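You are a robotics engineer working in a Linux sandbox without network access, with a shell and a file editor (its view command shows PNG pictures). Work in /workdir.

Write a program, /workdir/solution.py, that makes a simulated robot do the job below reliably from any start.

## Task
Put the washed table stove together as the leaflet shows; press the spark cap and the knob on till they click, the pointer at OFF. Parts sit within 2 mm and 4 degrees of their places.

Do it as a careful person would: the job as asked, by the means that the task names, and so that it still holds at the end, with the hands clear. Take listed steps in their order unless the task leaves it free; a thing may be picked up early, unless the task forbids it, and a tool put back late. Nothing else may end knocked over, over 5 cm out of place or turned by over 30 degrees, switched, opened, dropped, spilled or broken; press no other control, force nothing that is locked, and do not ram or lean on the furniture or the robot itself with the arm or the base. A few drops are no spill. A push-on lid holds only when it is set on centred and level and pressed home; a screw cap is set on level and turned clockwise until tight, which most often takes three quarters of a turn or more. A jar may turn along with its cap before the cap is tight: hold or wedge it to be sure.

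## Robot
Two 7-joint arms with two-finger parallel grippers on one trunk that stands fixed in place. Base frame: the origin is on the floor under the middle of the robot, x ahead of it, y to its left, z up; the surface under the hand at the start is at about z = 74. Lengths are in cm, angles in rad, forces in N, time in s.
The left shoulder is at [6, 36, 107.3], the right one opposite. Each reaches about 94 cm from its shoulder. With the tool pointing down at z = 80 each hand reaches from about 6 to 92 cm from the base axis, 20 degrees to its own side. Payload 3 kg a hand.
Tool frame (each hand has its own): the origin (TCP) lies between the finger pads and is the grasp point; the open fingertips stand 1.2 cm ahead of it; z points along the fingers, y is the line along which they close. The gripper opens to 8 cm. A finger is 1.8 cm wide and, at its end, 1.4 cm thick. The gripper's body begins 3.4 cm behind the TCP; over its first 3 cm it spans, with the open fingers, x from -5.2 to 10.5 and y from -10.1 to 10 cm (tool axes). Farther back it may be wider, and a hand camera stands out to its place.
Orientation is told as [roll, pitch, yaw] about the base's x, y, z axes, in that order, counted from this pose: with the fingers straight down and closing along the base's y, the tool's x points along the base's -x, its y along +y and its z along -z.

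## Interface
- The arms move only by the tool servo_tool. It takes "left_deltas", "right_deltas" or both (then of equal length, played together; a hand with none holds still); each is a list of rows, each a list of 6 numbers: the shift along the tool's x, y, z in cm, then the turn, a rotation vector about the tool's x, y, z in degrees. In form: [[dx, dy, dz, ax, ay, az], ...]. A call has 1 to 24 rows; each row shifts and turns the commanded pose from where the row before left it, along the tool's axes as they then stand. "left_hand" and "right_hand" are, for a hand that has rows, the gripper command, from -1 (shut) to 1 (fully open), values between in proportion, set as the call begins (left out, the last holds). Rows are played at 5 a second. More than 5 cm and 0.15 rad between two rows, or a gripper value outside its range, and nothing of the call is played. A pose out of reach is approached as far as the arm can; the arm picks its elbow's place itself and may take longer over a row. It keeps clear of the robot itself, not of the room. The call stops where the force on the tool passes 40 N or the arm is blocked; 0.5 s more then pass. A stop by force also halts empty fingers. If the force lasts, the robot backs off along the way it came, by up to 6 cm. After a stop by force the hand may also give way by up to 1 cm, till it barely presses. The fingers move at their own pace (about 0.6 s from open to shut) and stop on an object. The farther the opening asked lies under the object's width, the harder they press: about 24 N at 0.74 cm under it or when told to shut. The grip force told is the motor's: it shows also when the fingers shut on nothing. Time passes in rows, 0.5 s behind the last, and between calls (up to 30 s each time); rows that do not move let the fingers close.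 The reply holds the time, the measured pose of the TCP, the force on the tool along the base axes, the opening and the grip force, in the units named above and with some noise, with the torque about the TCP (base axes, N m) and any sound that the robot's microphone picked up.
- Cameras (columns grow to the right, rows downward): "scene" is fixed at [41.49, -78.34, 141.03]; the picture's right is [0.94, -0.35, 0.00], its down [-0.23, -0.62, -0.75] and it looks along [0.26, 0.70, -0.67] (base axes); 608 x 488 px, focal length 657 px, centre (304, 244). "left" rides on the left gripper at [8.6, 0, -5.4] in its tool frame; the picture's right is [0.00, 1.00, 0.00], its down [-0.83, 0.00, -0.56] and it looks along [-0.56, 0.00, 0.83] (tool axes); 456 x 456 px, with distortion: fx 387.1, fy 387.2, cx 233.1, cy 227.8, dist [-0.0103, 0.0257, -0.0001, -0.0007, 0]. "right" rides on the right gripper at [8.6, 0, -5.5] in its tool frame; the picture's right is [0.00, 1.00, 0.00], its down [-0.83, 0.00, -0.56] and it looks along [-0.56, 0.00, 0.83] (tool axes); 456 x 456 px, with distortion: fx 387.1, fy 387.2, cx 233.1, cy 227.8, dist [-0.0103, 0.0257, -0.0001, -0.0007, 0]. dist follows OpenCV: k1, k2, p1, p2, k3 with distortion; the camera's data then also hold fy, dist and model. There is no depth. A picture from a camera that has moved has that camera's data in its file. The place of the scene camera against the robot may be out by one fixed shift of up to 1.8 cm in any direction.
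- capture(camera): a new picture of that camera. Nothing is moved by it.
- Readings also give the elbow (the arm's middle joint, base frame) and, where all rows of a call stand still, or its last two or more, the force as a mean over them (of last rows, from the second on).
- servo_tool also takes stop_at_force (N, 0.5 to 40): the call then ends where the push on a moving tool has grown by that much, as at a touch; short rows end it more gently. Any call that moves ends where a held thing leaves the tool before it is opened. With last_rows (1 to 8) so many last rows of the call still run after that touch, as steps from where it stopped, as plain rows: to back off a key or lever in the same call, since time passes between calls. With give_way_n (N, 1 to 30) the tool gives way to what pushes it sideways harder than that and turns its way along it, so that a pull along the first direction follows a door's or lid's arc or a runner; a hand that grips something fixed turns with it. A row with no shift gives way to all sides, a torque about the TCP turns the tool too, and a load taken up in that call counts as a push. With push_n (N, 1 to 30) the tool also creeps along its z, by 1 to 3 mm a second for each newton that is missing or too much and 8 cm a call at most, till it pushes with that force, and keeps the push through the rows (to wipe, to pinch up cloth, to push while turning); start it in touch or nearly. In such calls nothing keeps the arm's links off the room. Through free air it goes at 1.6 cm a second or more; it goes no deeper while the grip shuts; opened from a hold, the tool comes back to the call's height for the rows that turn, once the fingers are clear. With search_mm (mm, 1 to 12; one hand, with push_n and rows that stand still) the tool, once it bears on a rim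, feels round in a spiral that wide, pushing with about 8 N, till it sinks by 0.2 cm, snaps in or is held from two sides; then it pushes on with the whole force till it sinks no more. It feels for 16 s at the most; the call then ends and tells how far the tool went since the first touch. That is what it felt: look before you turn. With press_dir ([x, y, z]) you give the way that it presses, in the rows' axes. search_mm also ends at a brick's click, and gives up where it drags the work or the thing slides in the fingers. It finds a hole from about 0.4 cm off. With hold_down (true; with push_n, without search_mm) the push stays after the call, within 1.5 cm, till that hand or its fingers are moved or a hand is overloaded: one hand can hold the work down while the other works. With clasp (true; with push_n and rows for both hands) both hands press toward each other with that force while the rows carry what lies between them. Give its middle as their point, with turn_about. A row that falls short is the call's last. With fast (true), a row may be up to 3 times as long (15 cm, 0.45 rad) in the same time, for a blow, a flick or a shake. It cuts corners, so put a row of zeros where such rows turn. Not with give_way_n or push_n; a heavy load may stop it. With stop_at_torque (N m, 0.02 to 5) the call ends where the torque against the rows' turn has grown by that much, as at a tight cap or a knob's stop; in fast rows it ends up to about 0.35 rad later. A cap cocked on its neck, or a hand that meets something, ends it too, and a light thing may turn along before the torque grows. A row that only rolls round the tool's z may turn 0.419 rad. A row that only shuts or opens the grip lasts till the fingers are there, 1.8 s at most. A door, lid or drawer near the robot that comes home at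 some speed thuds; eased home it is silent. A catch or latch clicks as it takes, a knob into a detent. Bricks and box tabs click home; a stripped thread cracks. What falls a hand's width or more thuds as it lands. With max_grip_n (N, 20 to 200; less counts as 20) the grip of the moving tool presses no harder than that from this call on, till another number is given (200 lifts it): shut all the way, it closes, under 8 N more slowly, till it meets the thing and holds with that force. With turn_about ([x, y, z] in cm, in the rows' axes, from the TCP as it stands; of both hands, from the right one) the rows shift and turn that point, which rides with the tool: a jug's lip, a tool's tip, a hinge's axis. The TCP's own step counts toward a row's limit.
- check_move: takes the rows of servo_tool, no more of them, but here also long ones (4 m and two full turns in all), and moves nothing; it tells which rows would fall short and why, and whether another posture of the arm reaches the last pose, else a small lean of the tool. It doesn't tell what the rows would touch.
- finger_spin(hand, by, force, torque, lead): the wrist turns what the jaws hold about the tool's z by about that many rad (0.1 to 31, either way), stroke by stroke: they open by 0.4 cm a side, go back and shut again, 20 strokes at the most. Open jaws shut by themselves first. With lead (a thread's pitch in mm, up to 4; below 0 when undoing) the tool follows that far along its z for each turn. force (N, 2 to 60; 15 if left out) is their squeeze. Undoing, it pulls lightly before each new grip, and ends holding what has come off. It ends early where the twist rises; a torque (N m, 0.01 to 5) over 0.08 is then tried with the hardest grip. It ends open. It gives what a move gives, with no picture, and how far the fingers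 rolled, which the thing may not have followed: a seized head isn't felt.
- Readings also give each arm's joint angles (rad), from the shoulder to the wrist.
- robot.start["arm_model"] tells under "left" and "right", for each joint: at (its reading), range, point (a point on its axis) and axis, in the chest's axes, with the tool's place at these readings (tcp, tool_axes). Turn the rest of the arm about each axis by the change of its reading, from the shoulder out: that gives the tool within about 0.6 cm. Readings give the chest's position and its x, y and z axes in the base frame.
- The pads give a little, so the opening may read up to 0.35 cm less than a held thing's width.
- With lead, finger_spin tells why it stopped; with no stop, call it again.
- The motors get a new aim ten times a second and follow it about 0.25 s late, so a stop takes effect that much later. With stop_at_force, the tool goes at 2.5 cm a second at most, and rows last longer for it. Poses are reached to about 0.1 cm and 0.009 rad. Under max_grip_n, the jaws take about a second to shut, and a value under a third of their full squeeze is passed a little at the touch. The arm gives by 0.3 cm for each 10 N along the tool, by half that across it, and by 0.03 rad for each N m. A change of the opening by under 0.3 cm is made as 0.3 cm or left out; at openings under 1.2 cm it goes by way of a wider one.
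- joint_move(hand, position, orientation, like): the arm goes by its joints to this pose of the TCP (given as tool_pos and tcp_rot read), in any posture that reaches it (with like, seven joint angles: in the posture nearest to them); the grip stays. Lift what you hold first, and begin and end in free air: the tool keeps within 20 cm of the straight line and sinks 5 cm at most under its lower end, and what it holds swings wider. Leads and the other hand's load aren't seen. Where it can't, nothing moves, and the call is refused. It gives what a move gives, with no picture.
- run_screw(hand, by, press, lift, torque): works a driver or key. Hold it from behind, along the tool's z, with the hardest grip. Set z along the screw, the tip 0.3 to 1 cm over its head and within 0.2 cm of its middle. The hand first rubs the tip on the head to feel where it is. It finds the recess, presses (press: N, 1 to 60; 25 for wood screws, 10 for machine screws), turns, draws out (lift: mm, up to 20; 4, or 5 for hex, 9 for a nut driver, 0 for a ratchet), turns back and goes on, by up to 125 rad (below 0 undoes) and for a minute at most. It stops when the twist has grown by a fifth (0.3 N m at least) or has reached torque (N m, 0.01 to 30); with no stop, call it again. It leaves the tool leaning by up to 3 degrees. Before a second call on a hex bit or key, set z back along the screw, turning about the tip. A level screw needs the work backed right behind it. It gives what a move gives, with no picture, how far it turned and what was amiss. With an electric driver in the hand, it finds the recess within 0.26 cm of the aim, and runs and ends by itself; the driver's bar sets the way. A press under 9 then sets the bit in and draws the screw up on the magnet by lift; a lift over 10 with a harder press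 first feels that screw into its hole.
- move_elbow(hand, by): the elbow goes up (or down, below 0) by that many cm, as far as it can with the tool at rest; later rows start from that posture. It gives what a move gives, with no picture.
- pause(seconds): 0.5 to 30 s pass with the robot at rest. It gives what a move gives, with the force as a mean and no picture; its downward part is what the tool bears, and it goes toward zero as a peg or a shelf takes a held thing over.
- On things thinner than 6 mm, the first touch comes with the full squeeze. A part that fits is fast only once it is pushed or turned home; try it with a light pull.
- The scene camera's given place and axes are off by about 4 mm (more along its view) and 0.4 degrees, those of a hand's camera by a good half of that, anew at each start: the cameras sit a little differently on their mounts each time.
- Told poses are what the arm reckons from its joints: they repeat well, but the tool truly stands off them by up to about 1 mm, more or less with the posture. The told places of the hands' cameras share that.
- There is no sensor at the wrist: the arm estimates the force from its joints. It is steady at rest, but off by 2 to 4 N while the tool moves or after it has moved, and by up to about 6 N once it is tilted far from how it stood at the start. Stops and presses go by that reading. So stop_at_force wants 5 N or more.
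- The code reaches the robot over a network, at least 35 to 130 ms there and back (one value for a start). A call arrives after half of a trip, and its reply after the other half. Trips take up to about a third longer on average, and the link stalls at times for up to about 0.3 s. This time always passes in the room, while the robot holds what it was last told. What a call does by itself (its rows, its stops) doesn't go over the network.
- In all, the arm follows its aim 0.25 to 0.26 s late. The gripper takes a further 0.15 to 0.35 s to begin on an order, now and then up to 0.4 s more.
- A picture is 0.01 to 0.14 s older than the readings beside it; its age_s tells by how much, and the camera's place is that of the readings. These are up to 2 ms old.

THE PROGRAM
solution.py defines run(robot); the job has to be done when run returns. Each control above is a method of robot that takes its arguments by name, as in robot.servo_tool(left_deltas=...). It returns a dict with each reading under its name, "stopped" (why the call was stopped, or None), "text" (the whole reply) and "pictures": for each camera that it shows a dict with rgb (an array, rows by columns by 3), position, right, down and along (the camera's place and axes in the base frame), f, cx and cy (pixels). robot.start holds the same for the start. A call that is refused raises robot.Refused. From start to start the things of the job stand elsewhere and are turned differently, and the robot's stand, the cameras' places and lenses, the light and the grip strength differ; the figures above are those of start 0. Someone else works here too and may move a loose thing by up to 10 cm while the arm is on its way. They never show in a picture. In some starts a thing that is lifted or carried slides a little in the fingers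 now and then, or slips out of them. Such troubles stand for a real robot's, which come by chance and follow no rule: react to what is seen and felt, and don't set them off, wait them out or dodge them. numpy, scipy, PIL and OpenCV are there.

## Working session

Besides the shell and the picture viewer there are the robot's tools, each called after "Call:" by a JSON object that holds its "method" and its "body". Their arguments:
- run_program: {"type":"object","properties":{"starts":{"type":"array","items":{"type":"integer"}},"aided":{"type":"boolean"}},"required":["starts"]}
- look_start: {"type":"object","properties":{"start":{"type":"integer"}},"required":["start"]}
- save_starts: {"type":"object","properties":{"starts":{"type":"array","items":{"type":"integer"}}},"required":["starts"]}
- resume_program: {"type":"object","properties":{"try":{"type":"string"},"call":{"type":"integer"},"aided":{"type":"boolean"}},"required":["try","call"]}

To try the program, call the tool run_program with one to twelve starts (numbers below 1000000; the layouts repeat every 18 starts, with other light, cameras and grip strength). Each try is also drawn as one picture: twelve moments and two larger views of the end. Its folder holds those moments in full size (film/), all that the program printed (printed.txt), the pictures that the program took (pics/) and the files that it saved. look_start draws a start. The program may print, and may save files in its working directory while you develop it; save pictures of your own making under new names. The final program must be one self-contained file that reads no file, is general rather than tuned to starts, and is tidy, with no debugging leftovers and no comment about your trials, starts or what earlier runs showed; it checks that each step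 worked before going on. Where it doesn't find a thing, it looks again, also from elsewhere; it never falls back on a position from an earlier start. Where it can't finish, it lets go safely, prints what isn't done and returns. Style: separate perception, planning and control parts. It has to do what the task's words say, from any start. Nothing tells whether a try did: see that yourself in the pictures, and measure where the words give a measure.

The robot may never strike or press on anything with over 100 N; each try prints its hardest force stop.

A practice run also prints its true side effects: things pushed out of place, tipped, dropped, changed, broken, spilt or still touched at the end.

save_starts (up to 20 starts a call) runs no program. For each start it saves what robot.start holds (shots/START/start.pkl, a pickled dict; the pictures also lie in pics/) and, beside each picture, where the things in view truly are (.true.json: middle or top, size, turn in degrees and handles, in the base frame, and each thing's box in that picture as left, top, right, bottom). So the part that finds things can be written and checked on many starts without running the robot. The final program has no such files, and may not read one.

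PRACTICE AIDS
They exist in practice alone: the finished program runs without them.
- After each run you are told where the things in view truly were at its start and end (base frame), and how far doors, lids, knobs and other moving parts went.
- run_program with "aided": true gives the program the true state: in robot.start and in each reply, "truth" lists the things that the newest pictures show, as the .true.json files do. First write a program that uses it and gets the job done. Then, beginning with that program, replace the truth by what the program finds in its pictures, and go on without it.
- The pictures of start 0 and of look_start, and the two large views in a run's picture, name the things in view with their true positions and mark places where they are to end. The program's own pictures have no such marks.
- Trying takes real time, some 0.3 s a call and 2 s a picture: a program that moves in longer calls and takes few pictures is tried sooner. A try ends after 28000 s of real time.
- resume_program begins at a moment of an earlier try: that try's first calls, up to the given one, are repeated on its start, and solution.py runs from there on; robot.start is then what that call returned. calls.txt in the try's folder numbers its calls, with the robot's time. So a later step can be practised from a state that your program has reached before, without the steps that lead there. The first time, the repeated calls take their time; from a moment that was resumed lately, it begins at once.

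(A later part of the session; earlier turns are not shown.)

Call:
{"method": "run_program", "body": {"starts": [250,251,252,253,254,255,256,257,258,259,260,261], "aided": true}}

```text
start 250: the program ran to its end; ended at 600 s after 315 calls; force stops 0; side effects: none; picture: runs/041_start250/film.png
truly, at the start (base frame, cm): blue spill dish middle [67.3, -16.9, 74.7], turned -92.0 degrees; burner body middle [52.0, -12.3, 75.4], turned -166.0 degrees; small brass crown middle [71.1, 20.9, 75.0], turned -60.0 degrees; small flame disc middle [52.9, 24.4, 74.6], turned 25.0 degrees; large brass crown middle [52.5, -26.8, 74.7], turned 78.0 degrees; black flame ring middle [48.1, 37.8, 74.5], turned -13.0 degrees; pan support middle [76.8, 36.5, 77.0], turned -140.0 degrees; chrome bezel middle [70.0, -33.1, 74.3], turned -28.0 degrees; stove knob middle [86.0, -29.1, 75.1], turned -95.0 degrees; red spark cap middle [46.7, 10.8, 74.8], turned -51.0 degrees; table stove middle [63.5, 6.0, 77.5], turned -90.0 degrees; coconut cham-cham middle [56.8, -52.3, 75.5], turned -180.0 degrees; steel katori bowl middle [42.8, -48.5, 75.4], turned 90.0 degrees; sweets plate middle [56.8, -55.0, 74.8], turned 90.0 degrees; coconut cham-cham middle [56.8, -57.8, 75.5], turned -180.0 degrees; stove leaflet middle [86.4, 1.0, 88.7], turned -90.0 degrees
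truly, at the end (base frame, cm): blue spill dish middle [66.1, 6.0, 79.7], turned -93.0 degrees; burner body middle [66.0, 6.0, 80.5], turned 163.0 degrees; small brass crown middle [66.0, 6.0, 82.0], turned 1.0 degrees; small flame disc middle [66.1, 6.0, 83.0], turned 72.0 degrees; large brass crown middle [66.0, 6.0, 81.4], turned 108.0 degrees; black flame ring middle [66.0, 6.0, 82.1], turned -14.0 degrees; pan support middle [66.0, 6.0, 82.0], turned -180.0 degrees; chrome bezel middle [54.3, 0.8, 79.3], turned 2.0 degrees; stove knob middle [54.2, 0.8, 80.9], turned -90.0 degrees; red spark cap middle [54.0, 11.8, 80.1], turned -96.0 degrees; steel katori bowl middle [42.8, -48.5, 75.4], turned 90.0 degrees; table stove middle [63.5, 6.0, 77.5], turned -90.0 degrees; steel katori bowl middle [42.8, -59.5, 75.4], turned 90.0 degrees; coconut cham-cham middle [56.8, -52.3, 75.5], turned -180.0 degrees; sweets plate middle [56.8, -55.0, 74.8], turned 90.0 degrees; coconut cham-cham middle [56.8, -57.8, 75.5], turned -180.0 degrees
The stove is put together.

start 251: the program ran to its end; ended at 567 s after 299 calls; force stops 0; side effects: none; picture: runs/041_start251/film.png
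truly, at the start (base frame, cm): blue spill dish middle [73.5, -10.6, 74.7], turned -89.0 degrees; burner body middle [57.5, -6.4, 75.4], turned -82.0 degrees; small brass crown middle [70.0, 26.3, 75.0], turned 116.0 degrees; small flame disc middle [54.1, 33.1, 74.6], turned -142.0 degrees; large brass crown middle [54.8, -20.0, 74.7], turned 145.0 degrees; black flame ring middle [67.9, 42.7, 74.5], turned -25.0 degrees; pan support middle [85.9, 35.6, 77.0], turned 3.0 degrees; chrome bezel middle [67.4, -22.9, 74.3], turned 102.0 degrees; stove knob middle [83.6, -25.1, 75.1], turned 176.0 degrees; red spark cap middle [64.0, 28.1, 74.8], turned -146.0 degrees; steel katori bowl middle [47.8, -43.5, 75.4], turned 90.0 degrees; coconut cham-cham middle [61.8, -47.2, 75.5], turned -180.0 degrees; table stove middle [68.5, 11.0, 77.5], turned -90.0 degrees; sweets plate middle [61.8, -50.0, 74.8], turned 90.0 degrees; press handle middle [59.8, 59.3, 74.8], turned -180.0 degrees
truly, at the end (base frame, cm): blue spill dish middle [70.9, 11.0, 79.7], turned -88.0 degrees; burner body middle [71.0, 11.0, 80.5], turned -67.0 degrees; small brass crown middle [71.0, 11.0, 82.0], turned -153.0 degrees; small flame disc middle [71.0, 11.0, 83.0], turned -142.0 degrees; large brass crown middle [71.0, 11.0, 81.4], turned 143.0 degrees; black flame ring middle [71.0, 10.9, 82.1], turned -20.0 degrees; pan support middle [71.1, 11.0, 82.0], turned 0.0 degrees; chrome bezel middle [59.2, 5.8, 79.3], turned 132.0 degrees; stove knob middle [59.2, 5.8, 80.9], turned -90.0 degrees; red spark cap middle [59.0, 16.8, 80.1], turned -101.0 degrees; steel katori bowl middle [47.8, -43.5, 75.4], turned 90.0 degrees; table stove middle [68.5, 11.0, 77.5], turned -90.0 degrees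; steel katori bowl middle [47.8, -54.5, 75.4], turned 90.0 degrees; coconut cham-cham middle [61.8, -47.2, 75.5], turned -180.0 degrees; coconut cham-cham middle [61.8, -52.7, 75.5], turned -180.0 degrees; sweets plate middle [61.8, -50.0, 74.8], turned 90.0 degrees
The stove is put together.

start 252: the program ran to its end; ended at 643 s after 337 calls; force stops 0; side effects: none; picture: runs/041_start252/film.png
truly, at the start (base frame, cm): blue spill dish middle [73.1, -25.1, 74.7], turned -96.0 degrees; burner body middle [57.6, -26.2, 75.4], turned -134.0 degrees; small brass crown middle [66.2, 13.8, 75.0], turned -85.0 degrees; small flame disc middle [60.0, 11.3, 74.6], turned 5.0 degrees; large brass crown middle [60.5, -39.5, 74.7], turned 108.0 degrees; black flame ring middle [58.9, 28.3, 74.5], turned -32.0 degrees; pan support middle [80.3, 24.2, 77.0], turned 87.0 degrees; chrome bezel middle [77.0, -38.7, 74.3], turned -82.0 degrees; stove knob middle [83.7, -39.4, 75.1], turned 99.0 degrees; red spark cap middle [52.5, 1.2, 74.8], turned 92.0 degrees; table stove middle [68.5, -4.0, 77.5], turned -90.0 degrees; press handle middle [59.8, 44.3, 74.8], turned -180.0 degrees
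truly, at the end (base frame, cm): blue spill dish middle [71.0, -4.0, 79.7], turned -97.0 degrees; burner body middle [71.1, -4.0, 80.5], turned -119.0 degrees; small brass crown middle [71.1, -4.0, 82.0], turned 19.0 degrees; small flame disc middle [71.0, -4.0, 83.0], turned -101.0 degrees; large brass crown middle [71.0, -4.0, 81.4], turned 132.0 degrees; black flame ring middle [71.0, -4.0, 82.1], turned -31.0 degrees; pan support middle [71.0, -4.0, 82.0], turned 90.0 degrees; chrome bezel middle [59.1, -9.2, 79.3], turned -52.0 degrees; stove knob middle [59.2, -9.2, 80.9], turned -90.0 degrees; red spark cap middle [59.0, 1.8, 80.1], turned 47.0 degrees; table stove middle [68.5, -4.0, 77.5], turned -90.0 degrees; press handle middle [59.8, 44.3, 74.8], turned -180.0 degrees; stove leaflet middle [91.4, -12.0, 88.7], turned -90.0 degrees
The stove is put together.

start 253: the program ran to its end; ended at 602 s after 298 calls; force stops 0; side effects: none; picture: runs/041_start253/film.png
truly, at the start (base frame, cm): blue spill dish middle [65.4, -9.4, 74.7], turned -96.0 degrees; burner body middle [46.2, -7.7, 75.4], turned -87.0 degrees; small brass crown middle [45.1, 25.3, 75.0], turned -92.0 degrees; small flame disc middle [59.5, 47.1, 74.6], turned 96.0 degrees; large brass crown middle [47.5, -27.9, 74.7], turned -67.0 degrees; black flame ring middle [50.6, 36.5, 74.5], turned -34.0 degrees; pan support middle [73.9, 36.3, 77.0], turned 9.0 degrees; chrome bezel middle [48.2, -18.1, 74.3], turned 88.0 degrees; stove knob middle [67.9, -22.8, 75.1], turned 119.0 degrees; red spark cap middle [51.4, 25.4, 74.8], turned -157.0 degrees; table stove middle [58.5, 11.0, 77.5], turned -90.0 degrees; stove leaflet middle [81.9, 0.5, 88.7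], turned -90.0 degrees
truly, at the end (base frame, cm): blue spill dish middle [60.9, 11.0, 79.7], turned -97.0 degrees; burner body middle [61.0, 11.1, 80.5], turned -42.0 degrees; small brass crown middle [61.0, 11.1, 82.0], turned 177.0 degrees; small flame disc middle [61.0, 11.1, 83.0], turned 81.0 degrees; large brass crown middle [61.0, 11.1, 81.4], turned -67.0 degrees; black flame ring middle [61.0, 11.1, 82.1], turned -50.0 degrees; pan support middle [61.0, 11.1, 82.0], turned 0.0 degrees; chrome bezel middle [49.1, 5.9, 79.3], turned 103.0 degrees; stove knob middle [49.2, 5.8, 80.9], turned -90.0 degrees; red spark cap middle [49.0, 16.8, 80.1], turned -112.0 degrees; steel katori bowl middle [37.8, -43.5, 75.4], turned 90.0 degrees; steel katori bowl middle [37.8, -54.5, 75.4], turned 90.0 degrees; table stove middle [58.5, 11.0, 77.5], turned -90.0 degrees; coconut cham-cham middle [51.8, -47.2, 75.5], turned -180.0 degrees; coconut cham-cham middle [51.8, -52.7, 75.5], turned -180.0 degrees; sweets plate middle [51.8, -50.0, 74.8], turned 90.0 degrees
The stove is put together.

start 254: the program ran to its end; ended at 710 s after 366 calls; force stops 0; side effects: none; picture: runs/041_start254/film.png
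truly, at the start (base frame, cm): blue spill dish middle [68.8, -24.5, 74.7], turned -95.0 degrees; burner body middle [52.8, -24.6, 75.4], turned -177.0 degrees; small brass crown middle [63.7, 11.3, 75.0], turned 64.0 degrees; small flame disc middle [52.8, 12.2, 74.6], turned -124.0 degrees; large brass crown middle [54.7, -38.7, 74.7], turned 96.0 degrees; black flame ring middle [50.2, 28.3, 74.5], turned -130.0 degrees; pan support middle [68.9, 28.7, 77.0], turned -20.0 degrees; chrome bezel middle [81.4, -40.7, 74.3], turned 92.0 degrees; stove knob middle [73.0, -36.2, 75.1], turned 12.0 degrees; red spark cap middle [46.4, 4.3, 74.8], turned -104.0 degrees; table stove middle [63.5, -4.0, 77.5], turned -90.0 degrees; stove leaflet middle [85.5, -12.1, 88.7], turned -88.0 degrees; steel katori bowl middle [42.8, -58.5, 75.4], turned 90.0 degrees; coconut cham-cham middle [56.8, -62.3, 75.5], turned -180.0 degrees; press handle middle [54.8, 44.3, 74.8], turned -180.0 degrees; sweets plate middle [56.8, -65.0, 74.8], turned 90.0 degrees
truly, at the end (base frame, cm): blue spill dish middle [65.9, -4.0, 79.7], turned -95.0 degrees; burner body middle [66.0, -3.9, 80.5], turned -156.0 degrees; small brass crown middle [66.1, -4.0, 82.0], turned 155.0 degrees; small flame disc middle [66.1, -3.9, 83.0], turned -42.0 degrees; large brass crown middle [66.0, -4.0, 81.4], turned 66.0 degrees; black flame ring middle [66.0, -4.0, 82.1], turned -170.0 degrees; pan support middle [66.0, -4.0, 82.0], turned -90.0 degrees; chrome bezel middle [54.1, -9.1, 79.3], turned 76.0 degrees; stove knob middle [54.2, -9.2, 80.9], turned -90.0 degrees; red spark cap middle [54.0, 1.8, 80.1], turned -149.0 degrees; steel noodle bowl middle [41.8, 45.3, 75.4], turned -90.0 degrees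; table stove middle [63.5, -4.0, 77.5], turned -90.0 degrees; press handle middle [54.8, 44.3, 74.8], turned -180.0 degrees; stove leaflet middle [85.5, -12.1, 88.7], turned -88.0 degrees
The stove is put together.

start 255: the program ran to its end; ended at 546 s after 280 calls; force stops 0; side effects: none; picture: runs/041_start255/film.png
truly, at the start (base frame, cm): blue spill dish middle [74.3, -15.5, 74.7], turned -87.0 degrees; burner body middle [57.2, -12.7, 75.4], turned -87.0 degrees; small brass crown middle [70.1, 23.6, 75.0], turned 74.0 degrees; small flame disc middle [57.6, 21.7, 74.6], turned -76.0 degrees; large brass crown middle [55.4, -23.2, 74.7], turned -88.0 degrees; black flame ring middle [66.8, 37.2, 74.5], turned 8.0 degrees; pan support middle [86.4, 32.2, 77.0], turned -166.0 degrees; chrome bezel middle [82.3, -29.1, 74.3], turned -29.0 degrees; stove knob middle [67.1, -32.4, 75.1], turned 159.0 degrees; red spark cap middle [63.0, 24.5, 74.8], turned -99.0 degrees; table stove middle [68.5, 6.0, 77.5], turned -90.0 degrees
truly, at the end (base frame, cm): blue spill dish middle [71.0, 6.0, 79.7], turned -87.0 degrees; burner body middle [71.0, 6.0, 80.5], turned -27.0 degrees; small brass crown middle [71.0, 6.0, 82.0], turned 149.0 degrees; small flame disc middle [71.0, 6.0, 83.0], turned -152.0 degrees; large brass crown middle [71.0, 6.0, 81.4], turned -87.0 degrees; black flame ring middle [71.0, 6.0, 82.1], turned -8.0 degrees; pan support middle [71.1, 6.1, 82.0], turned -180.0 degrees; chrome bezel middle [59.2, 0.8, 79.3], turned -15.0 degrees; stove knob middle [59.2, 0.8, 80.9], turned -90.0 degrees; red spark cap middle [59.0, 11.8, 80.1], turned -69.0 degrees; steel katori bowl middle [47.8, -48.5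, 75.4], turned 90.0 degrees; table stove middle [68.5, 6.0, 77.5], turned -90.0 degrees; steel katori bowl middle [47.8, -59.5, 75.4], turned 90.0 degrees; coconut cham-cham middle [61.8, -52.2, 75.5], turned -180.0 degrees; sweets plate middle [61.8, -55.0, 74.8], turned 90.0 degrees; coconut cham-cham middle [61.8, -57.7, 75.5], turned -180.0 degrees
The stove is put together.

start 256: the program ran to its end; ended at 639 s after 353 calls; force stops 0; side effects: none; picture: runs/041_start256/film.png
truly, at the start (base frame, cm): blue spill dish middle [73.1, -19.9, 74.7], turned -90.0 degrees; burner body middle [57.1, -16.7, 75.4], turned 157.0 degrees; small brass crown middle [60.2, 37.1, 75.0], turned 60.0 degrees; small flame disc middle [58.8, 15.9, 74.6], turned -95.0 degrees; large brass crown middle [58.6, -32.1, 74.7], turned 151.0 degrees; black flame ring middle [56.5, 28.5, 74.5], turned 89.0 degrees; pan support middle [74.9, 23.4, 77.0], turned -90.0 degrees; chrome bezel middle [72.0, -39.5, 74.3], turned -84.0 degrees; stove knob middle [81.8, -32.7, 75.1], turned -34.0 degrees; red spark cap middle [76.3, 34.9, 74.8], turned -112.0 degrees; table stove middle [68.5, 1.0, 77.5], turned -90.0 degrees; press handle middle [59.8, 49.3, 74.8], turned -180.0 degrees; steel noodle bowl middle [46.8, 50.3, 75.4], turned -90.0 degrees; steel katori bowl middle [47.8, -53.5, 75.4], turned 90.0 degrees
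truly, at the end (base frame, cm): blue spill dish middle [71.0, 1.0, 79.7], turned -91.0 degrees; burner body middle [71.0, 1.0, 80.5], turned 158.0 degrees; small brass crown middle [71.0, 1.0, 82.0], turned 46.0 degrees; small flame disc middle [71.0, 1.1, 83.0], turned 10.0 degrees; large brass crown middle [71.0, 1.0, 81.4], turned -148.0 degrees; black flame ring middle [71.0, 1.0, 82.1], turned 72.0 degrees; pan support middle [71.0, 1.0, 82.0], turned -90.0 degrees; chrome bezel middle [59.2, -4.2, 79.3], turned -54.0 degrees; stove knob middle [59.2, -4.2, 80.9], turned -91.0 degrees; red spark cap middle [59.0, 6.8, 80.1], turned -157.0 degrees; table stove middle [68.5, 1.0, 77.5], turned -90.0 degrees; steel katori bowl middle [47.8, -53.5, 75.4], turned 90.0 degrees; steel katori bowl middle [47.8, -64.5, 75.4], turned 90.0 degrees; coconut cham-cham middle [61.8, -57.2, 75.5], turned -180.0 degrees; stove leaflet middle [91.8, -4.5, 88.7], turned -89.0 degrees; sweets plate middle [61.8, -60.0, 74.8], turned 90.0 degrees
The stove is put together.

start 257: the program ran to its end; ended at 566 s after 301 calls; force stops 0; side effects: none; picture: runs/041_start257/film.png
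truly, at the start (base frame, cm): blue spill dish middle [62.7, -10.3, 74.7], turned -89.0 degrees; burner body middle [47.8, -10.9, 75.4], turned -17.0 degrees; small brass crown middle [52.1, 31.5, 75.0], turned 126.0 degrees; small flame disc middle [46.0, 31.4, 74.6], turned 101.0 degrees; large brass crown middle [47.5, -24.4, 74.7], turned -124.0 degrees; black flame ring middle [47.5, 41.9, 74.5], turned -173.0 degrees; pan support middle [70.3, 38.2, 77.0], turned -95.0 degrees; chrome bezel middle [58.7, -23.5, 74.3], turned -109.0 degrees; stove knob middle [71.4, -22.2, 75.1], turned -74.0 degrees; red spark cap middle [58.4, 43.4, 74.8], turned -33.0 degrees; table stove middle [58.5, 11.0, 77.5], turned -90.0 degrees; stove leaflet middle [80.3, 4.7, 88.7], turned -88.0 degrees; coconut cham-cham middle [51.8, -47.2, 75.5], turned -180.0 degrees; steel katori bowl middle [37.8, -43.5, 75.4], turned 90.0 degrees; sweets plate middle [51.8, -50.0, 74.8], turned 90.0 degrees
truly, at the end (base frame, cm): blue spill dish middle [60.9, 11.0, 79.7], turned -88.0 degrees; burner body middle [61.0, 11.0, 80.5], turned 13.0 degrees; small brass crown middle [61.0, 11.0, 82.0], turned 169.0 degrees; small flame disc middle [61.0, 11.1, 83.0], turned 101.0 degrees; large brass crown middle [61.0, 11.0, 81.4], turned -124.0 degrees; black flame ring middle [61.0, 10.9, 82.1], turned 148.0 degrees; pan support middle [61.0, 11.0, 82.0], turned -180.0 degrees; chrome bezel middle [49.2, 5.8, 79.3], turned -79.0 degrees; stove knob middle [49.2, 5.8, 80.9], turned -91.0 degrees; red spark cap middle [49.0, 16.8, 80.1], turned -78.0 degrees; steel katori bowl middle [37.8, -43.5, 75.4], turned 90.0 degrees; steel katori bowl middle [37.8, -54.5, 75.4], turned 90.0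 degrees; table stove middle [58.5, 11.0, 77.5], turned -90.0 degrees; coconut cham-cham middle [51.8, -47.2, 75.5], turned -180.0 degrees; coconut cham-cham middle [51.8, -52.7, 75.5], turned -180.0 degrees; sweets plate middle [51.8, -50.0, 74.8], turned 90.0 degrees
The stove is put together.

start 258: the program ran to its end; ended at 658 s after 369 calls; force stops 0; side effects: none; picture: runs/041_start258/film.png
truly, at the start (base frame, cm): blue spill dish middle [68.9, -20.8, 74.7], turned -97.0 degrees; burner body middle [54.6, -19.5, 75.4], turned -68.0 degrees; small brass crown middle [56.8, 18.5, 75.0], turned -86.0 degrees; small flame disc middle [50.2, 16.7, 74.6], turned -138.0 degrees; large brass crown middle [52.6, -32.6, 74.7], turned -69.0 degrees; black flame ring middle [54.6, 28.7, 74.5], turned -73.0 degrees; pan support middle [73.2, 26.7, 77.0], turned -14.0 degrees; chrome bezel middle [63.2, -39.5, 74.3], turned -144.0 degrees; stove knob middle [73.7, -35.3, 75.1], turned 82.0 degrees; red spark cap middle [46.6, 0.6, 74.8], turned 19.0 degrees; table stove middle [63.5, 1.0, 77.5], turned -90.0 degrees; steel katori bowl middle [42.8, -53.5, 75.4], turned 90.0 degrees; coconut cham-cham middle [56.8, -57.3, 75.5], turned -180.0 degrees; stove leaflet middle [85.0, -10.3, 88.7], turned -89.0 degrees; sweets plate middle [56.8, -60.0, 74.8], turned 90.0 degrees; press handle middle [54.8, 49.3, 74.8], turned -180.0 degrees
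truly, at the end (base frame, cm): blue spill dish middle [66.0, 0.9, 79.7], turned -97.0 degrees; burner body middle [66.1, 1.1, 80.5], turned -53.0 degrees; small brass crown middle [66.0, 1.0, 82.0], turned 19.0 degrees; small flame disc middle [66.0, 1.0, 83.0], turned -108.0 degrees; large brass crown middle [66.0, 1.0, 81.4], turned -71.0 degrees; black flame ring middle [66.0, 1.0, 82.1], turned -100.0 degrees; pan support middle [66.0, 1.1, 82.0], turned -90.0 degrees; chrome bezel middle [54.3, -4.2, 79.3], turned -113.0 degrees; stove knob middle [54.2, -4.2, 80.9], turned -90.0 degrees; red spark cap middle [54.0, 6.8, 80.1], turned -34.0 degrees; steel katori bowl middle [42.8, -53.5, 75.4], turned 90.0 degrees; table stove middle [63.5, 1.0, 77.5], turned -90.0 degrees; steel katori bowl middle [42.8, -64.5, 75.4], turned 90.0 degrees; coconut cham-cham middle [56.8, -57.3, 75.5], turned -180.0 degrees; sweets plate middle [56.8, -60.0, 74.8], turned 90.0 degrees; coconut cham-cham middle [56.8, -62.8, 75.5], turned -180.0 degrees
The stove is put together.

start 259: the program ran to its end; ended at 591 s after 306 calls; force stops 0; side effects: none; picture: runs/041_start259/film.png
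truly, at the start (base frame, cm): blue spill dish middle [74.8, -16.1, 74.7], turned -91.0 degrees; burner body middle [59.7, -15.2, 75.4], turned 81.0 degrees; small brass crown middle [65.7, 26.9, 75.0], turned -97.0 degrees; small flame disc middle [67.1, 42.5, 74.6], turned 117.0 degrees; large brass crown middle [57.5, -28.1, 74.7], turned 76.0 degrees; black flame ring middle [56.0, 30.6, 74.5], turned -167.0 degrees; pan support middle [83.4, 32.8, 77.0], turned 155.0 degrees; chrome bezel middle [67.8, -31.3, 74.3], turned 105.0 degrees; stove knob middle [81.7, -29.2, 75.1], turned 51.0 degrees; red spark cap middle [56.2, 21.5, 74.8], turned 92.0 degrees; table stove middle [68.5, 6.0, 77.5], turned -90.0 degrees; steel katori bowl middle [47.8, -48.5, 75.4], turned 90.0 degrees; coconut cham-cham middle [61.8, -52.3, 75.5], turned -180.0 degrees
truly, at the end (base frame, cm): blue spill dish middle [70.9, 6.0, 79.7], turned -91.0 degrees; burner body middle [71.0, 6.0, 80.5], turned 111.0 degrees; small brass crown middle [71.0, 6.0, 82.0], turned -51.0 degrees; small flame disc middle [70.9, 6.0, 83.0], turned 118.0 degrees; large brass crown middle [71.0, 6.0, 81.4], turned 105.0 degrees; black flame ring middle [71.0, 6.0, 82.1], turned -165.0 degrees; pan support middle [71.0, 6.0, 82.0], turned 90.0 degrees; chrome bezel middle [59.2, 0.8, 79.3], turned 135.0 degrees; stove knob middle [59.2, 0.8, 80.9], turned -90.0 degrees; red spark cap middle [59.0, 11.8, 80.1], turned 107.0 degrees; steel katori bowl middle [47.8, -48.5, 75.4], turned 90.0 degrees; table stove middle [68.5, 6.0, 77.5], turned -90.0 degrees; steel katori bowl middle [47.8, -59.5, 75.4], turned 90.0 degrees; coconut cham-cham middle [61.8, -52.3, 75.5], turned -180.0 degrees;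 sweets plate middle [61.8, -55.0, 74.8], turned 90.0 degrees; coconut cham-cham middle [61.8, -57.8, 75.5], turned -180.0 degrees
The stove is put together.

start 260: the program ran to its end; ended at 532 s after 286 calls; force stops 0; side effects: none; picture: runs/041_start260/film.png
truly, at the start (base frame, cm): blue spill dish middle [58.6, -3.0, 74.7], turned -93.0 degrees; burner body middle [44.4, -2.8, 75.4], turned -85.0 degrees; small brass crown middle [69.6, 37.8, 75.0], turned -21.0 degrees; small flame disc middle [40.7, 35.3, 74.6], turned -124.0 degrees; large brass crown middle [40.4, -23.0, 74.7], turned -68.0 degrees; black flame ring middle [43.4, 56.4, 74.5], turned -166.0 degrees; pan support middle [56.6, 38.8, 77.0], turned -85.0 degrees; chrome bezel middle [40.8, -12.5, 74.3], turned 151.0 degrees; stove knob middle [61.3, -15.5, 75.1], turned -85.0 degrees; red spark cap middle [63.6, 51.8, 74.8], turned -173.0 degrees; table stove middle [53.5, 16.0, 77.5], turned -90.0 degrees; stove leaflet middle [76.4, 8.0, 88.7], turned -90.0 degrees; coconut cham-cham middle [46.8, -42.2, 75.5], turned -180.0 degrees; sweets plate middle [46.8, -45.0, 74.8], turned 90.0 degrees; steel katori bowl middle [32.8, -38.5, 75.4], turned 90.0 degrees; coconut cham-cham middle [46.8, -47.7, 75.5], turned -180.0 degrees
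truly, at the end (base frame, cm): blue spill dish middle [56.0, 15.9, 79.7], turned -79.0 degrees; burner body middle [56.1, 16.0, 80.5], turned -40.0 degrees; small brass crown middle [56.1, 16.0, 82.0], turned -7.0 degrees; small flame disc middle [56.1, 15.9, 83.0], turned -94.0 degrees; large brass crown middle [56.0, 16.0, 81.4], turned -69.0 degrees; black flame ring middle [55.9, 16.1, 82.1], turned -166.0 degrees; pan support middle [56.0, 16.0, 82.0], turned -90.0 degrees; chrome bezel middle [44.2, 10.9, 79.3], turned -180.0 degrees; stove knob middle [44.2, 10.8, 80.9], turned -90.0 degrees; red spark cap middle [44.0, 21.8, 80.1], turned 142.0 degrees; steel katori bowl middle [32.8, -49.5, 75.4], turned 90.0 degrees; coconut cham-cham middle [46.8, -42.2, 75.5], turned -180.0 degrees; coconut cham-cham middle [46.8, -47.7, 75.5], turned -180.0 degrees; steel katori bowl middle [32.8, -38.5, 75.4], turned 90.0 degrees; sweets plate middle [46.8, -45.0, 74.8], turned 90.0 degrees; table stove middle [53.5, 16.0, 77.5], turned -90.0 degrees
The stove is put together.

start 261: the program ran to its end; ended at 669 s after 336 calls; force stops 0; side effects: none; picture: runs/041_start261/film.png
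truly, at the start (base frame, cm): blue spill dish middle [68.8, -15.8, 74.7], turned 173.0 degrees; burner body middle [53.6, -12.4, 75.4], turned -84.0 degrees; small brass crown middle [55.5, 24.0, 75.0], turned -161.0 degrees; small flame disc middle [48.2, 21.2, 74.6], turned -60.0 degrees; large brass crown middle [51.4, -24.6, 74.7], turned 130.0 degrees; black flame ring middle [59.0, 36.9, 74.5], turned -135.0 degrees; pan support middle [76.5, 32.0, 77.0], turned 11.0 degrees; chrome bezel middle [66.4, -29.8, 74.3], turned -1.0 degrees; stove knob middle [80.6, -28.9, 75.1], turned 102.0 degrees; red spark cap middle [47.3, 35.4, 74.8], turned -111.0 degrees; table stove middle [63.5, 6.0, 77.5], turned -90.0 degrees; stove leaflet middle [84.9, -0.3, 88.7], turned -90.0 degrees; sweets plate middle [56.8, -55.0, 74.8], turned 90.0 degrees
truly, at the end (base frame, cm): blue spill dish middle [66.0, 5.9, 79.7], turned 174.0 degrees; burner body middle [65.9, 6.0, 80.5], turned -112.0 degrees; small brass crown middle [66.0, 6.0, 82.0], turned -100.0 degrees; small flame disc middle [66.0, 6.1, 83.0], turned -59.0 degrees; large brass crown middle [66.0, 6.1, 81.4], turned 153.0 degrees; black flame ring middle [66.0, 6.1, 82.1], turned -149.0 degrees; pan support middle [66.0, 6.1, 82.0], turned 0.0 degrees; chrome bezel middle [54.2, 0.7, 79.3], turned 29.0 degrees; stove knob middle [54.2, 0.8, 80.9], turned -90.0 degrees; red spark cap middle [54.0, 11.8, 80.1], turned -155.0 degrees; steel katori bowl middle [42.8, -48.5, 75.4], turned 90.0 degrees; table stove middle [63.5, 6.0, 77.5], turned -90.0 degrees; steel katori bowl middle [42.8, -59.5, 75.4], turned 90.0 degrees; coconut cham-cham middle [56.8, -52.2, 75.5], turned -180.0 degrees; sweets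 plate middle [56.8, -55.0, 74.8], turned 90.0 degrees; coconut cham-cham middle [56.8, -57.7, 75.5], turned -180.0 degrees
The stove is put together.
```

```bash
cd /workdir && python3 dev/s1.py 041 | cut -c1-170 | grep -v "stove \[" | head -90; ls runs/041_start254 | grep -v '^p[0-9]' ; sed -n 95,110p runs/041_start254/calls.txt | cut -c1-220
```

```text
== 041_start250 The stove is put together.
   [92s c44 p16] spotted spark cap [46.672 10.86 74.819] True
   [288s c151 p36] eased large crown [ 0.118 0.022 -0. ] [0.219 0.07 0.01 ]
   [480s c252 p54] draw knob right (array([0., 0., 0.]), np.float64(-0.5235987755982995)) [-8. 0. 0.]
   [592s c310 p61] eased flame ring [-0.13 0.004 -0. ] [-0.156 0.059 0.03 ]
   last seen: dish:0.08 body:0.02 crown:0.05 disc:0.07 crown:0.05 ring:0.01 support:0.05/0.2 bezel:0.11 cap:0.04 knob:0.04/-0.3 [593s c312 p62] 
   moved stove knob [ 86.1 -29.1  75.1] [ 78.2 -29.1  75.1] call 263
== 041_start251 The stove is put together.
   [117s c57 p18] set spill dish True [-0.018 -0.106 0.001] [ 0.003 -0.002 -0.002]
   [319s c175 p39] eased flame disc [ 0.085 0.09 -0. ] [ 0.117 0.142 -0.07 ]
   last seen: dish:0.07 body:0.07 crown:0.07 disc:0.03 crown:0.07 ring:0.09 support:0.08/0.2 bezel:0.01 cap:0.03 knob:0.04/0.2 [562s c297 p59] 
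== 041_start252 The stove is put together.
   [91s c43 p16] spotted spark cap [52.516 1.185 74.767] True
   [111s c53 p18] held spill dish [-0.024 6.415 1.919] [ 0.007 0.002 -0. ] 0.813 76 slid [-0.075 6.427 1.977] [ 0.008 -0.002 -0. ] 0.902
   [297s c151 p36] seated large crown [-0.207 -0.283 -0. ] 0.0 0.202 207 anyhow [0.195 0.887 0.289] 0.089 0.848
   [297s c151 p36] faults large crown {'beside its seat', 'off centre', 'perched'}
   [313s c161 p36] eased large crown [-0.217 -0.984 -0. ] [-0.149 -0.978 0.068]
   [315s c163 p37] seated large crown [0.054 0.015 0.001] -0.0 0.214 203 anyhow [0.153 0.518 0.252] 0.076 0.924
   [315s c163 p37] faults large crown {'beside its seat', 'off centre', 'perched'}
   [325s c171 p37] eased large crown [-0.182 -0.614 -0. ] [-0.183 -0.653 -0.205]
   [392s c206 p42] eased flame ring [-0.153 0.103 -0. ] [-0.2 0.096 0.021]
   [409s c218 p43] eased flame disc [-0.122 -0.134 -0. ] [-0.045 -0.141 -0.051]
   last seen: dish:0.05 body:0.06 crown:0.00 disc:0.03 crown:0.09 ring:0.04 support:0.03/-0.1 bezel:0.03 cap:0.04 knob:0.02/0.1 [637s c335 p63] 
== 041_start253 The stove is put together.
   [73s c37 p14] calibrated right [61.055 10.909 79.057] [ 0. -0.001 -0. ] 0.582 [-0.27 0.007 -0.127] [ 0. -0.003 0.003] 5
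   [151s c68 p21] standing burner body [46.368 -7.715 74. ] 0.0 0.411 436
   [405s c195 p46] held bezel [ 0.006 -0.062 1.261] [-0.002 -0.002 -0. ] 0.529 125 slid [ 0.059 -0.067 1.22 ] [-0.001 0.005 -0. ] 0.55
   [594s c293 p59] eased flame ring [-0.139 -0.007 -0. ] [-0.108 0.022 0.029]
   last seen: dish:0.07 body:0.06 crown:0.06 disc:0.07 crown:0.10 ring:0.03 support:0.09/0.1 bezel:0.07 cap:0.05 knob:0.02/-0.5 [596s c295 p60] 
== 041_start254 The stove is put together.
   [217s c114 p30] reply left [52.74 12.25 88.48] [2.3, 2.9, -0.8] 1.86 stopped in row 6 (left hand): the held thing left the tool; the commanded pose is now the measured
   [219s c115 p30] lost flame disc [52.75 12.24 88.49] 0.0
   [219s c115 p30] route failed left True [52.75 12.24 88.49] [66.016 -3.925 88.54 ] [0.52, 0.227, -0.049, 2.318, 0.021, 0.593, -0.586]
   [258s c128 p34] standing flame disc [50.168 15.569 75.278] -2.925 0.546 115
   [275s c135 p34] unwind right [ 37.94 -44.9 102.12] [0.044, -0.66, -0.323, 2.794, -0.232, 0.995, -0.087]
   [292s c140 p34] putback flame disc [ 53.538 -25.082 78.718] (array([ 0.675, 1.169, -0. ]), np.float64(-0.5235987755982994)) [ 0.042 0.072 -0.018]
   [322s c151 p37] standing flame disc [ 55.783 -25.804 74.086] 0.0 0.021 66
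   [322s c151 p37] spotted flame disc [ 49.308 -30.401 74.696] 0.0 0.985
   [386s c188 p45] seated large crown [-0.016 -0.016 0. ] 0.0 0.255 213 anyhow [ 0.172 -1.026 0.305] 0.096 0.853
   [386s c188 p45] faults large crown {'beside its seat', 'perched', 'off centre'}
   [404s c200 p45] eased large crown [-0.188 1.125 -0. ] [-0.419 1.221 -0.153]
   [457s c227 p50] seated flame ring [ 0.32 -0.299 -0. ] -0.0 0.346 160 anyhow [ 0.454 -0.333 0.383] 0.099 0.847
   [457s c227 p50] faults flame ring {'beside its seat', 'perched', 'off centre'}
   [470s c236 p50] eased flame ring [-0.535 0.392 -0. ] [-0.555 0.427 0.044]
   [654s c329 p67] held knob [0.055 0.069 1.978] [ 0.001 -0.005 -0.003] 0.159 102 slid [0.063 0.052 2.212] [ 0.002 0.004 -0.059] 0.869
   [702s c361 p71] eased flame ring [ 0.032 -0.117 -0. ] [ 0.125 -0.132 -0.013]
   last seen: dish:0.06 body:0.04 crown:0.06 disc:0.09 crown:0.08 ring:0.06 support:0.01/0.0 bezel:0.10 cap:0.02 knob:0.02/0.0 [703s c363 p72] 
   moved small flame disc [ 55.1 -25.9  74.6] [ 49.3 -30.5  74.6] call 150
== 041_start255 The stove is put together.
   [106s c50 p17] held spill dish [0.08 6.352 1.69 ] [ 0.002 0.022 -0. ] 0.391 73 slid [0.034 6.37 1.774] [ 0.004 -0.006 -0. ] 0.862
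   [494s c253 p54] held knob [ 0.02 -0.055 1.932] [0.007 0.027 0.003] 0.48 100 slid [ 0.083 -0.066 1.921] [ 0.004 -0.003 0.001] 0.909
   last seen: dish:0.04 body:0.07 crown:0.02 disc:0.04 crown:0.06 ring:0.07 support:0.08/0.2 bezel:0.03 cap:0.03 knob:0.06/-0.3 [541s c278 p58] 
== 041_start256 The stove is put together.
   [114s c56 p18] set spill dish True [ 0.078 0.048 -0.032] [0.003 0.003 0.006]
   [283s c151 p35] seated large crown [ 0.227 0.166 -0.001] 0.0 0.226 224 anyhow [ 0.105 -1.08 0.216] 0.097 0.713
   [283s c151 p35] faults large crown {'perched', 'beside its seat', 'off centre'}
   [299s c163 p35] eased large crown [-0.114 1.18 -0. ] [-0.224 1.298 0.215]
   [300s c165 p36] seated large crown [-0.024 0.003 0.001] -0.0 0.288 206 anyhow [-0.018 -0.525 0.268] 0.081 0.676
   [300s c165 p36] faults large crown {'perched', 'beside its seat', 'off centre'}
   [313s c176 p36] eased large crown [ 0.021 0.624 -0. ] [ 0.053 0.609 -0.11 ]
   [376s c209 p41] eased flame ring [-0.095 -0.15 -0. ] [-0.005 -0.186 0.037]
   [394s c223 p42] eased flame disc [-0.016 0.156 -0. ] [0.017 0.208 0.01 ]
   [406s c234 p43] eased flame disc [ 0.076 -0.164 -0. ] [ 0.09 -0.192 -0.001]
   last seen: dish:0.06 body:0.06 crown:0.06 disc:0.07 crown:0.06 ring:0.06 support:0.03/0.2 bezel:0.02 cap:0.02 knob:0.02/-0.6 [634s c351 p63] 
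== 041_start257 The stove is put together.
   [336s c182 p40] eased flame disc [ 0.183 0.045 -0. ] [0.213 0.111 0.087]
   last seen: dish:0.03 body:0.06 crown:0.11 disc:0.07 crown:0.04 ring:0.10 support:0.03/0.4 bezel:0.07 cap:0.02 knob:0.05/-1.2 [561s c299 p60] 
== 041_start258 The stove is put together.
   [91s c44 p16] spotted spark cap [46.602 0.617 74.791] True
   [298s c161 p36] eased large crown [-0.133 -0.114 -0. ] [-0.138 -0.142 -0.03 ]
   [448s c231 p50] standing spark cap [47.668 0.047 73.99 ] 0.0 0.099 94
   [448s c231 p50] spotted spark cap [47.966 -2.135 74.791] True
   [530s c279 p59] faults knob {'not clicked', 'perched'}
   [543s c289 p61] held knob [0.121 0.043 1.873] [-0.029 0.05 -0.031] 0.765 101 slid [0.19 0.054 1.832] [-0.035 0.059 -0.041] 0.865
   [552s c297 p63] faults knob {'not clicked', 'turned'}
   [577s c317 p67] faults knob {'not clicked', 'turned'}
   [650s c364 p73] eased flame ring [-0.052 0.114 -0. ] [-0.041 0.07 0.015]
   last seen: dish:0.06 body:0.05 crown:0.06 disc:0.04 crown:0.01 ring:0.05 support:0.05/0.1 bezel:0.12 cap:0.03 knob:0.06/0.3 [652s c366 p74] 
   moved red spark cap [46.6  0.6 74.8] [47.9 -2.1 74.8] call 230
== 041_start259 The stove is put together.
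   [293s c154 p35] eased large crown [-0.179 0.001 -0. ] [-0.189 0.034 -0.017]
   [343s c178 p40] seated flame ring [ 0.07 -0.032 -0.001] -0.0 0.494 148 anyhow [ 0.148 -0.022 -0.057] 0.002 0.718
   [359s c190 p40] eased flame ring [-0.148 0.022 -0. ] [-0.192 -0.001 0.05 ]
   last seen: dish:0.05 body:0.02 crown:0.04 disc:0.10 crown:0.01 ring:0.05 support:0.03/-0.2 bezel:0.05 cap:0.04 knob:0.08/0.1 [585s c304 p60] 
== 041_start260 The stove is put together.
   [268s c152 p35] eased large crown [-0.144 -0.068 -0. ] [-0.235 -0.066 -0.017]
   last seen: dish:0.09 body:0.02 crown:0.07 disc:0.10 crown:0.04 ring:0.08 support:0.04/-0.1 bezel:0.07 cap:0.03 knob:0.04/-0.3 [527s c284 p59] 
== 041_start261 The stove is put together.
   [290s c155 p35] eased large crown [ 0.127 -0.046 -0. ] [0.108 0.022 0.006]
   [520s c267 p55] reply right [ 80.51 -28.99 94.31] [1.9, 0.5, -1.1] 1.86 stopped in row 7 (right hand): the held thing left the tool; the commanded pose is now the meas
calls.txt
film
film.png
log.pkl
notes.txt
pics
printed.txt
solution.py
95 188.8 s servo_tool
96 188.9 s capture
97 190.8 s servo_tool
98 191.7 s servo_tool
99 192.9 s servo_tool
100 194.5 s servo_tool
101 196.3 s servo_tool
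102 197.7 s servo_tool
103 197.8 s capture
104 201.1 s servo_tool
105 203.6 s servo_tool
106 207.4 s servo_tool
107 207.6 s capture
108 209.3 s servo_tool
109 210.1 s servo_tool
110 211.7 s servo_tool
```

```bash
cd /workdir && python3 dev/final.py && grep -n -i -E "truth|note|debug|trial|start [0-9]|pickle|open\(" solution.py; python3 -m pyflakes solution.py 2>&1 | head
```

```text
unused []
2111 lines
588:    def misses(trial):
589:        pose, mount = nudged(guess, trial[:6]), pose_of(trial[6:9], trial[9:])
1503:        """Notes it if the jaws have gone on to where they were told: then the part has left them."""
1788:        """Notes where the picture shows missing parts, on the table or on the stove's plate."""
1826:        """Notes how the parts lie at their seats; tells whether the picture shows them all."""
1909:        """Notes how the part lies in the hand; tells whether it is seen there."""
python3.13: No module named pyflakes
```

```bash
cd /workdir && sed -e 's/np.float64//g; s/array//g; s/  */ /g' runs/041_start258/notes.txt | awk '/faults knob/{f=1} f' | cut -c1-200 | head -50; echo; sed -e 's/np.float64//g; s/array//g; s/  */ /g' runs/041_start261/notes.txt | awk '/faults knob/{f=1} f' | cut -c1-170 | grep -v "stove \[" | head -30
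```

```text
[484s c258 p55] faults knob {'not fitted'}
[484s c258 p55] plan knob right (([0., 0., 0.]), (3.0213424946034126))
[507s c264 p56] standing knob [ 73.695 -35.293 74.004] -0.129 0.956 129
[513s c268 p56] grip knob [-0.045 0.043 0.086] 3.9
[514s c270 p57] held knob [-0.024 0.023 1.958] [ 0.004 -0.021 0.001] 0.87 102 slid [-0.048 0.023 1.97 ] [ 0.004 -0.033 0. ] 0.887
[522s c273 p58] held knob [-0.023 0.024 1.956] [-0.001 -0.005 -0.001] 0.78 102 slid [-0.023 0.024 1.956] [-0.001 -0.005 -0.001] 0.78
[522s c273 p58] stove [0.003 0.017 0.003] -0.0 0.583 106
[526s c276 p58] set knob True [-0.012 0.011 0.056] [ 0.001 -0. -0.002]
[530s c279 p59] stove [-0.009 -0.023 -0.003] 0.0 0.401 78
[530s c279 p59] seated knob [0.105 0.051 0.007] 3.136 0.657 129 anyhow [0.083 0.043 0.147] 0.072 0.752
[530s c279 p59] faults knob {'not clicked', 'perched'}
[530s c279 p59] faults knob {'not fitted'}
[530s c279 p59] plan knob right (([-0.004, -0.074, 0. ]), (0.5212665213517909))
[535s c283 p60] standing knob [54.323 -4.242 79.9 ] 3.108 0.656 129
[541s c287 p60] grip knob [-0.022 0.018 -0.005] 3.9
[543s c289 p61] held knob [0.121 0.043 1.873] [-0.029 0.05 -0.031] 0.765 101 slid [0.19 0.054 1.832] [-0.035 0.059 -0.041] 0.865
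[544s c291 p62] held knob [0.197 0.059 1.83 ] [-0.001 -0. -0.003] 0.834 101 slid [0.2 0.06 1.828] [-0.001 0. -0.004] 0.835
[544s c291 p62] stove [ 0.011 -0.012 0.006] -0.001 0.669 133
[549s c294 p62] reply right [54.26 -4.21 81.79] [-0.8, -0.4, 0.3] 3.9 stopped in row 5 (right hand): the force on the tool changed by as much as was asked; the commanded pose now lies on the row's lin
[549s c294 p62] set knob True [-0.054 0.025 0.069] [-0.001 -0.001 -0. ]
[552s c297 p63] stove [-0.028 0.008 -0.004] -0.001 0.389 64
[552s c297 p63] seated knob [0.14 0.056 0.008] 2.972 0.727 129 anyhow [0.059 0.004 0.151] 0.005 0.842
[552s c297 p63] faults knob {'not clicked', 'turned'}
[552s c297 p63] faults knob {'not fitted'}
[552s c297 p63] plan knob right (([-0.001, -0.002, 0. ]), (0.6189790386886767))
[557s c301 p64] standing knob [54.317 -4.236 79.871] 2.981 0.932 129
[563s c305 p64] grip knob [-0.084 0.014 0.029] 3.87
[564s c307 p65] held knob [0.044 0.032 1.897] [ 0.001 -0.007 -0.005] 0.779 95 slid [0.078 0.034 1.876] [-0.001 -0.004 -0.012] 0.785
[566s c309 p66] held knob [0.073 0.029 1.883] [-0.001 0.004 -0.003] 0.84 95 slid [0.083 0.03 1.876] [-0.001 0.005 -0.005] 0.839
[566s c309 p66] stove [0.003 0.034 0.009] -0.001 0.561 179
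[573s c314 p66] reply right [54.26 -4.16 81.82] [-0.4, -1.5, 0.6] 3.87 stopped in row 6 (right hand): the force on the tool changed by as much as was asked; the commanded pose now lies on the row's li
[573s c314 p66] set knob True [-0.042 0.041 0.054] [-0.002 0.004 -0.004]
[577s c317 p67] stove [-0.025 -0.001 0.004] 0.0 0.464 113
[577s c317 p67] seated knob [0.056 0.097 0.008] 3.096 0.705 129 anyhow [0.002 0.037 0.143] 0.003 0.828
[577s c317 p67] faults knob {'not clicked', 'turned'}
[577s c317 p67] faults knob {'not fitted'}
[577s c317 p67] plan knob right (([-0.001, -0.002, 0. ]), (0.4810643915238555))
[582s c321 p68] standing knob [54.232 -4.245 79.877] 3.117 0.945 129
[588s c325 p68] grip knob [ 0.051 0.003 -0.017] 3.9
[589s c327 p69] held knob [0.062 0.027 1.826] [ 0.001 -0.007 -0.001] 0.839 101 slid [0.11 0.026 1.798] [ 0.001 -0.003 -0.005] 0.85
[591s c329 p70] held knob [0.102 0.027 1.803] [-0. 0.002 -0.003] 0.814 100 slid [0.115 0.029 1.794] [-0. 0.004 -0.006] 0.821
[591s c329 p70] stove [-0.013 0.012 0.002] -0.002 0.675 114
[595s c332 p70] set knob True [-0.028 0.04 0.06 ] [ 0. -0.003 -0.003]
[598s c335 p71] stove [-0.021 -0.012 -0.004] -0.0 0.38 66
[598s c335 p71] seated knob [0.106 0.123 0.007] 3.134 0.75 129 anyhow [0.032 0.078 0.156] 0.004 0.853
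[598s c335 p71] faults knob {'not clicked'}
[609s c342 p71] push 9 [-0.009 -0.052 0.128] False
[611s c343 p71] push 16 [ 0.011 -0.052 0.118] False
[613s c344 p71] reply right [54.33 -4.22 83.15] [-9.8, -5.4, 21.1] 0.0 ['heard: snap']
[613s c344 p71] push 22 [-0.019 -0.062 0.018] True

[488s c255 p53] faults knob {'not fitted'}
[488s c255 p53] plan knob right (([0., 0., 0.]), (0.7410654727524104))
[510s c260 p54] standing knob [ 80.572 -29.011 74.069] 0.221 0.879 109
[516s c264 p54] grip knob [ 0.048 -0.019 -0.029] 3.88
[517s c266 p55] held knob [ 0.01 -0.037 1.876] [ 0.002 -0.001 0.006] 0.837 81 slid [ 0.007 -0.038 1.878] [ 0.003 -0.001 0.008] 0.839
[520s c267 p55] reply right [ 80.51 -28.99 94.31] [1.9, 0.5, -1.1] 1.86 stopped in row 7 (right hand): the held thing left the tool; the commanded pose is now the measure
[521s c268 p55] lost knob [ 80.53 -29. 94.3 ] 0.0
[521s c268 p55] route failed right True [ 80.53 -29. 94.3 ] [54.235 0.612 86.296] [0.246, 0.784, -0.222, 1.246, 0.166, 1.133, -0.728]
[523s c270 p56] faults knob {'not fitted'}
[532s c276 p58] dropped knob [ 82.929 -31.298 76.035] 1.57:0.82 [ 82.929 -31.298 76.035] 1.57:0.82 [ 82.95 -31.296 75.992] 1.57:0.78 4
[532s c276 p58] faults knob {'not fitted'}
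[532s c276 p58] plan knob right (([ 0.004, 0.004, -0. ]), (2.339524837948217))
[551s c280 p59] standing knob [ 82.256 -30.518 76.067] -0.8 0.839 84
[559s c284 p59] grip knob [-0.008 -0.039 -0.067] 3.86
[577s c290 p59] putback knob [ 66.13 -29.813 76.394] (([0. , 0.85, 0. ]), (-1.1102230246251565e-16)) [0.02 0.043 0.086]
[580s c292 p59] faults knob {'not fitted'}
[588s c297 p61] dropped knob [ 68.135 -29.697 75.1 ] 0.00:0.87 [ 68.135 -29.698 75.1 ] 0.00:0.87 [ 68.135 -29.697 75.1 ] 0.00:0.87 10
[588s c297 p61] faults knob {'not fitted'}
[588s c297 p61] plan knob right (([0., 0., 0.]), (0.5433173671128573))
[604s c301 p62] standing knob [ 68.089 -29.684 74.084] -3.134 0.897 129
[612s c305 p62] grip knob [-0.029 -0.026 0.016] 3.88
[613s c307 p63] held knob [-0.058 -0.035 1.931] [ 0.005 0.002 -0.003] 0.858 100 slid [-0.067 -0.037 1.936] [ 0.006 0.002 -0.002] 0.857
[618s c309 p64] held knob [-0.068 -0.036 1.933] [ 0.003 -0. -0.003] 0.835 101 slid [-0.071 -0.036 1.935] [ 0.004 -0.001 -0.002] 0.838
[625s c314 p64] set knob True [0.026 0.02 0.003] [-0.002 -0.001 -0. ]
[628s c317 p65] seated knob [0.108 0.085 0.007] 3.122 0.712 129 anyhow [0.008 0.01 0.214] 0.004 0.893
[628s c317 p65] faults knob {'not clicked'}
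[639s c324 p65] push 9 [ 0.082 0.077 -0.084] False
[641s c325 p65] push 16 [ 0.102 0.097 -0.104] False
[643s c326 p65] reply right [54.3 0.75 83.17] [-4.0, -4.1, 20.7] 0.0 ['heard: snap']
[643s c326 p65] push 22 [ 0.062 0.077 -0.214] True
```

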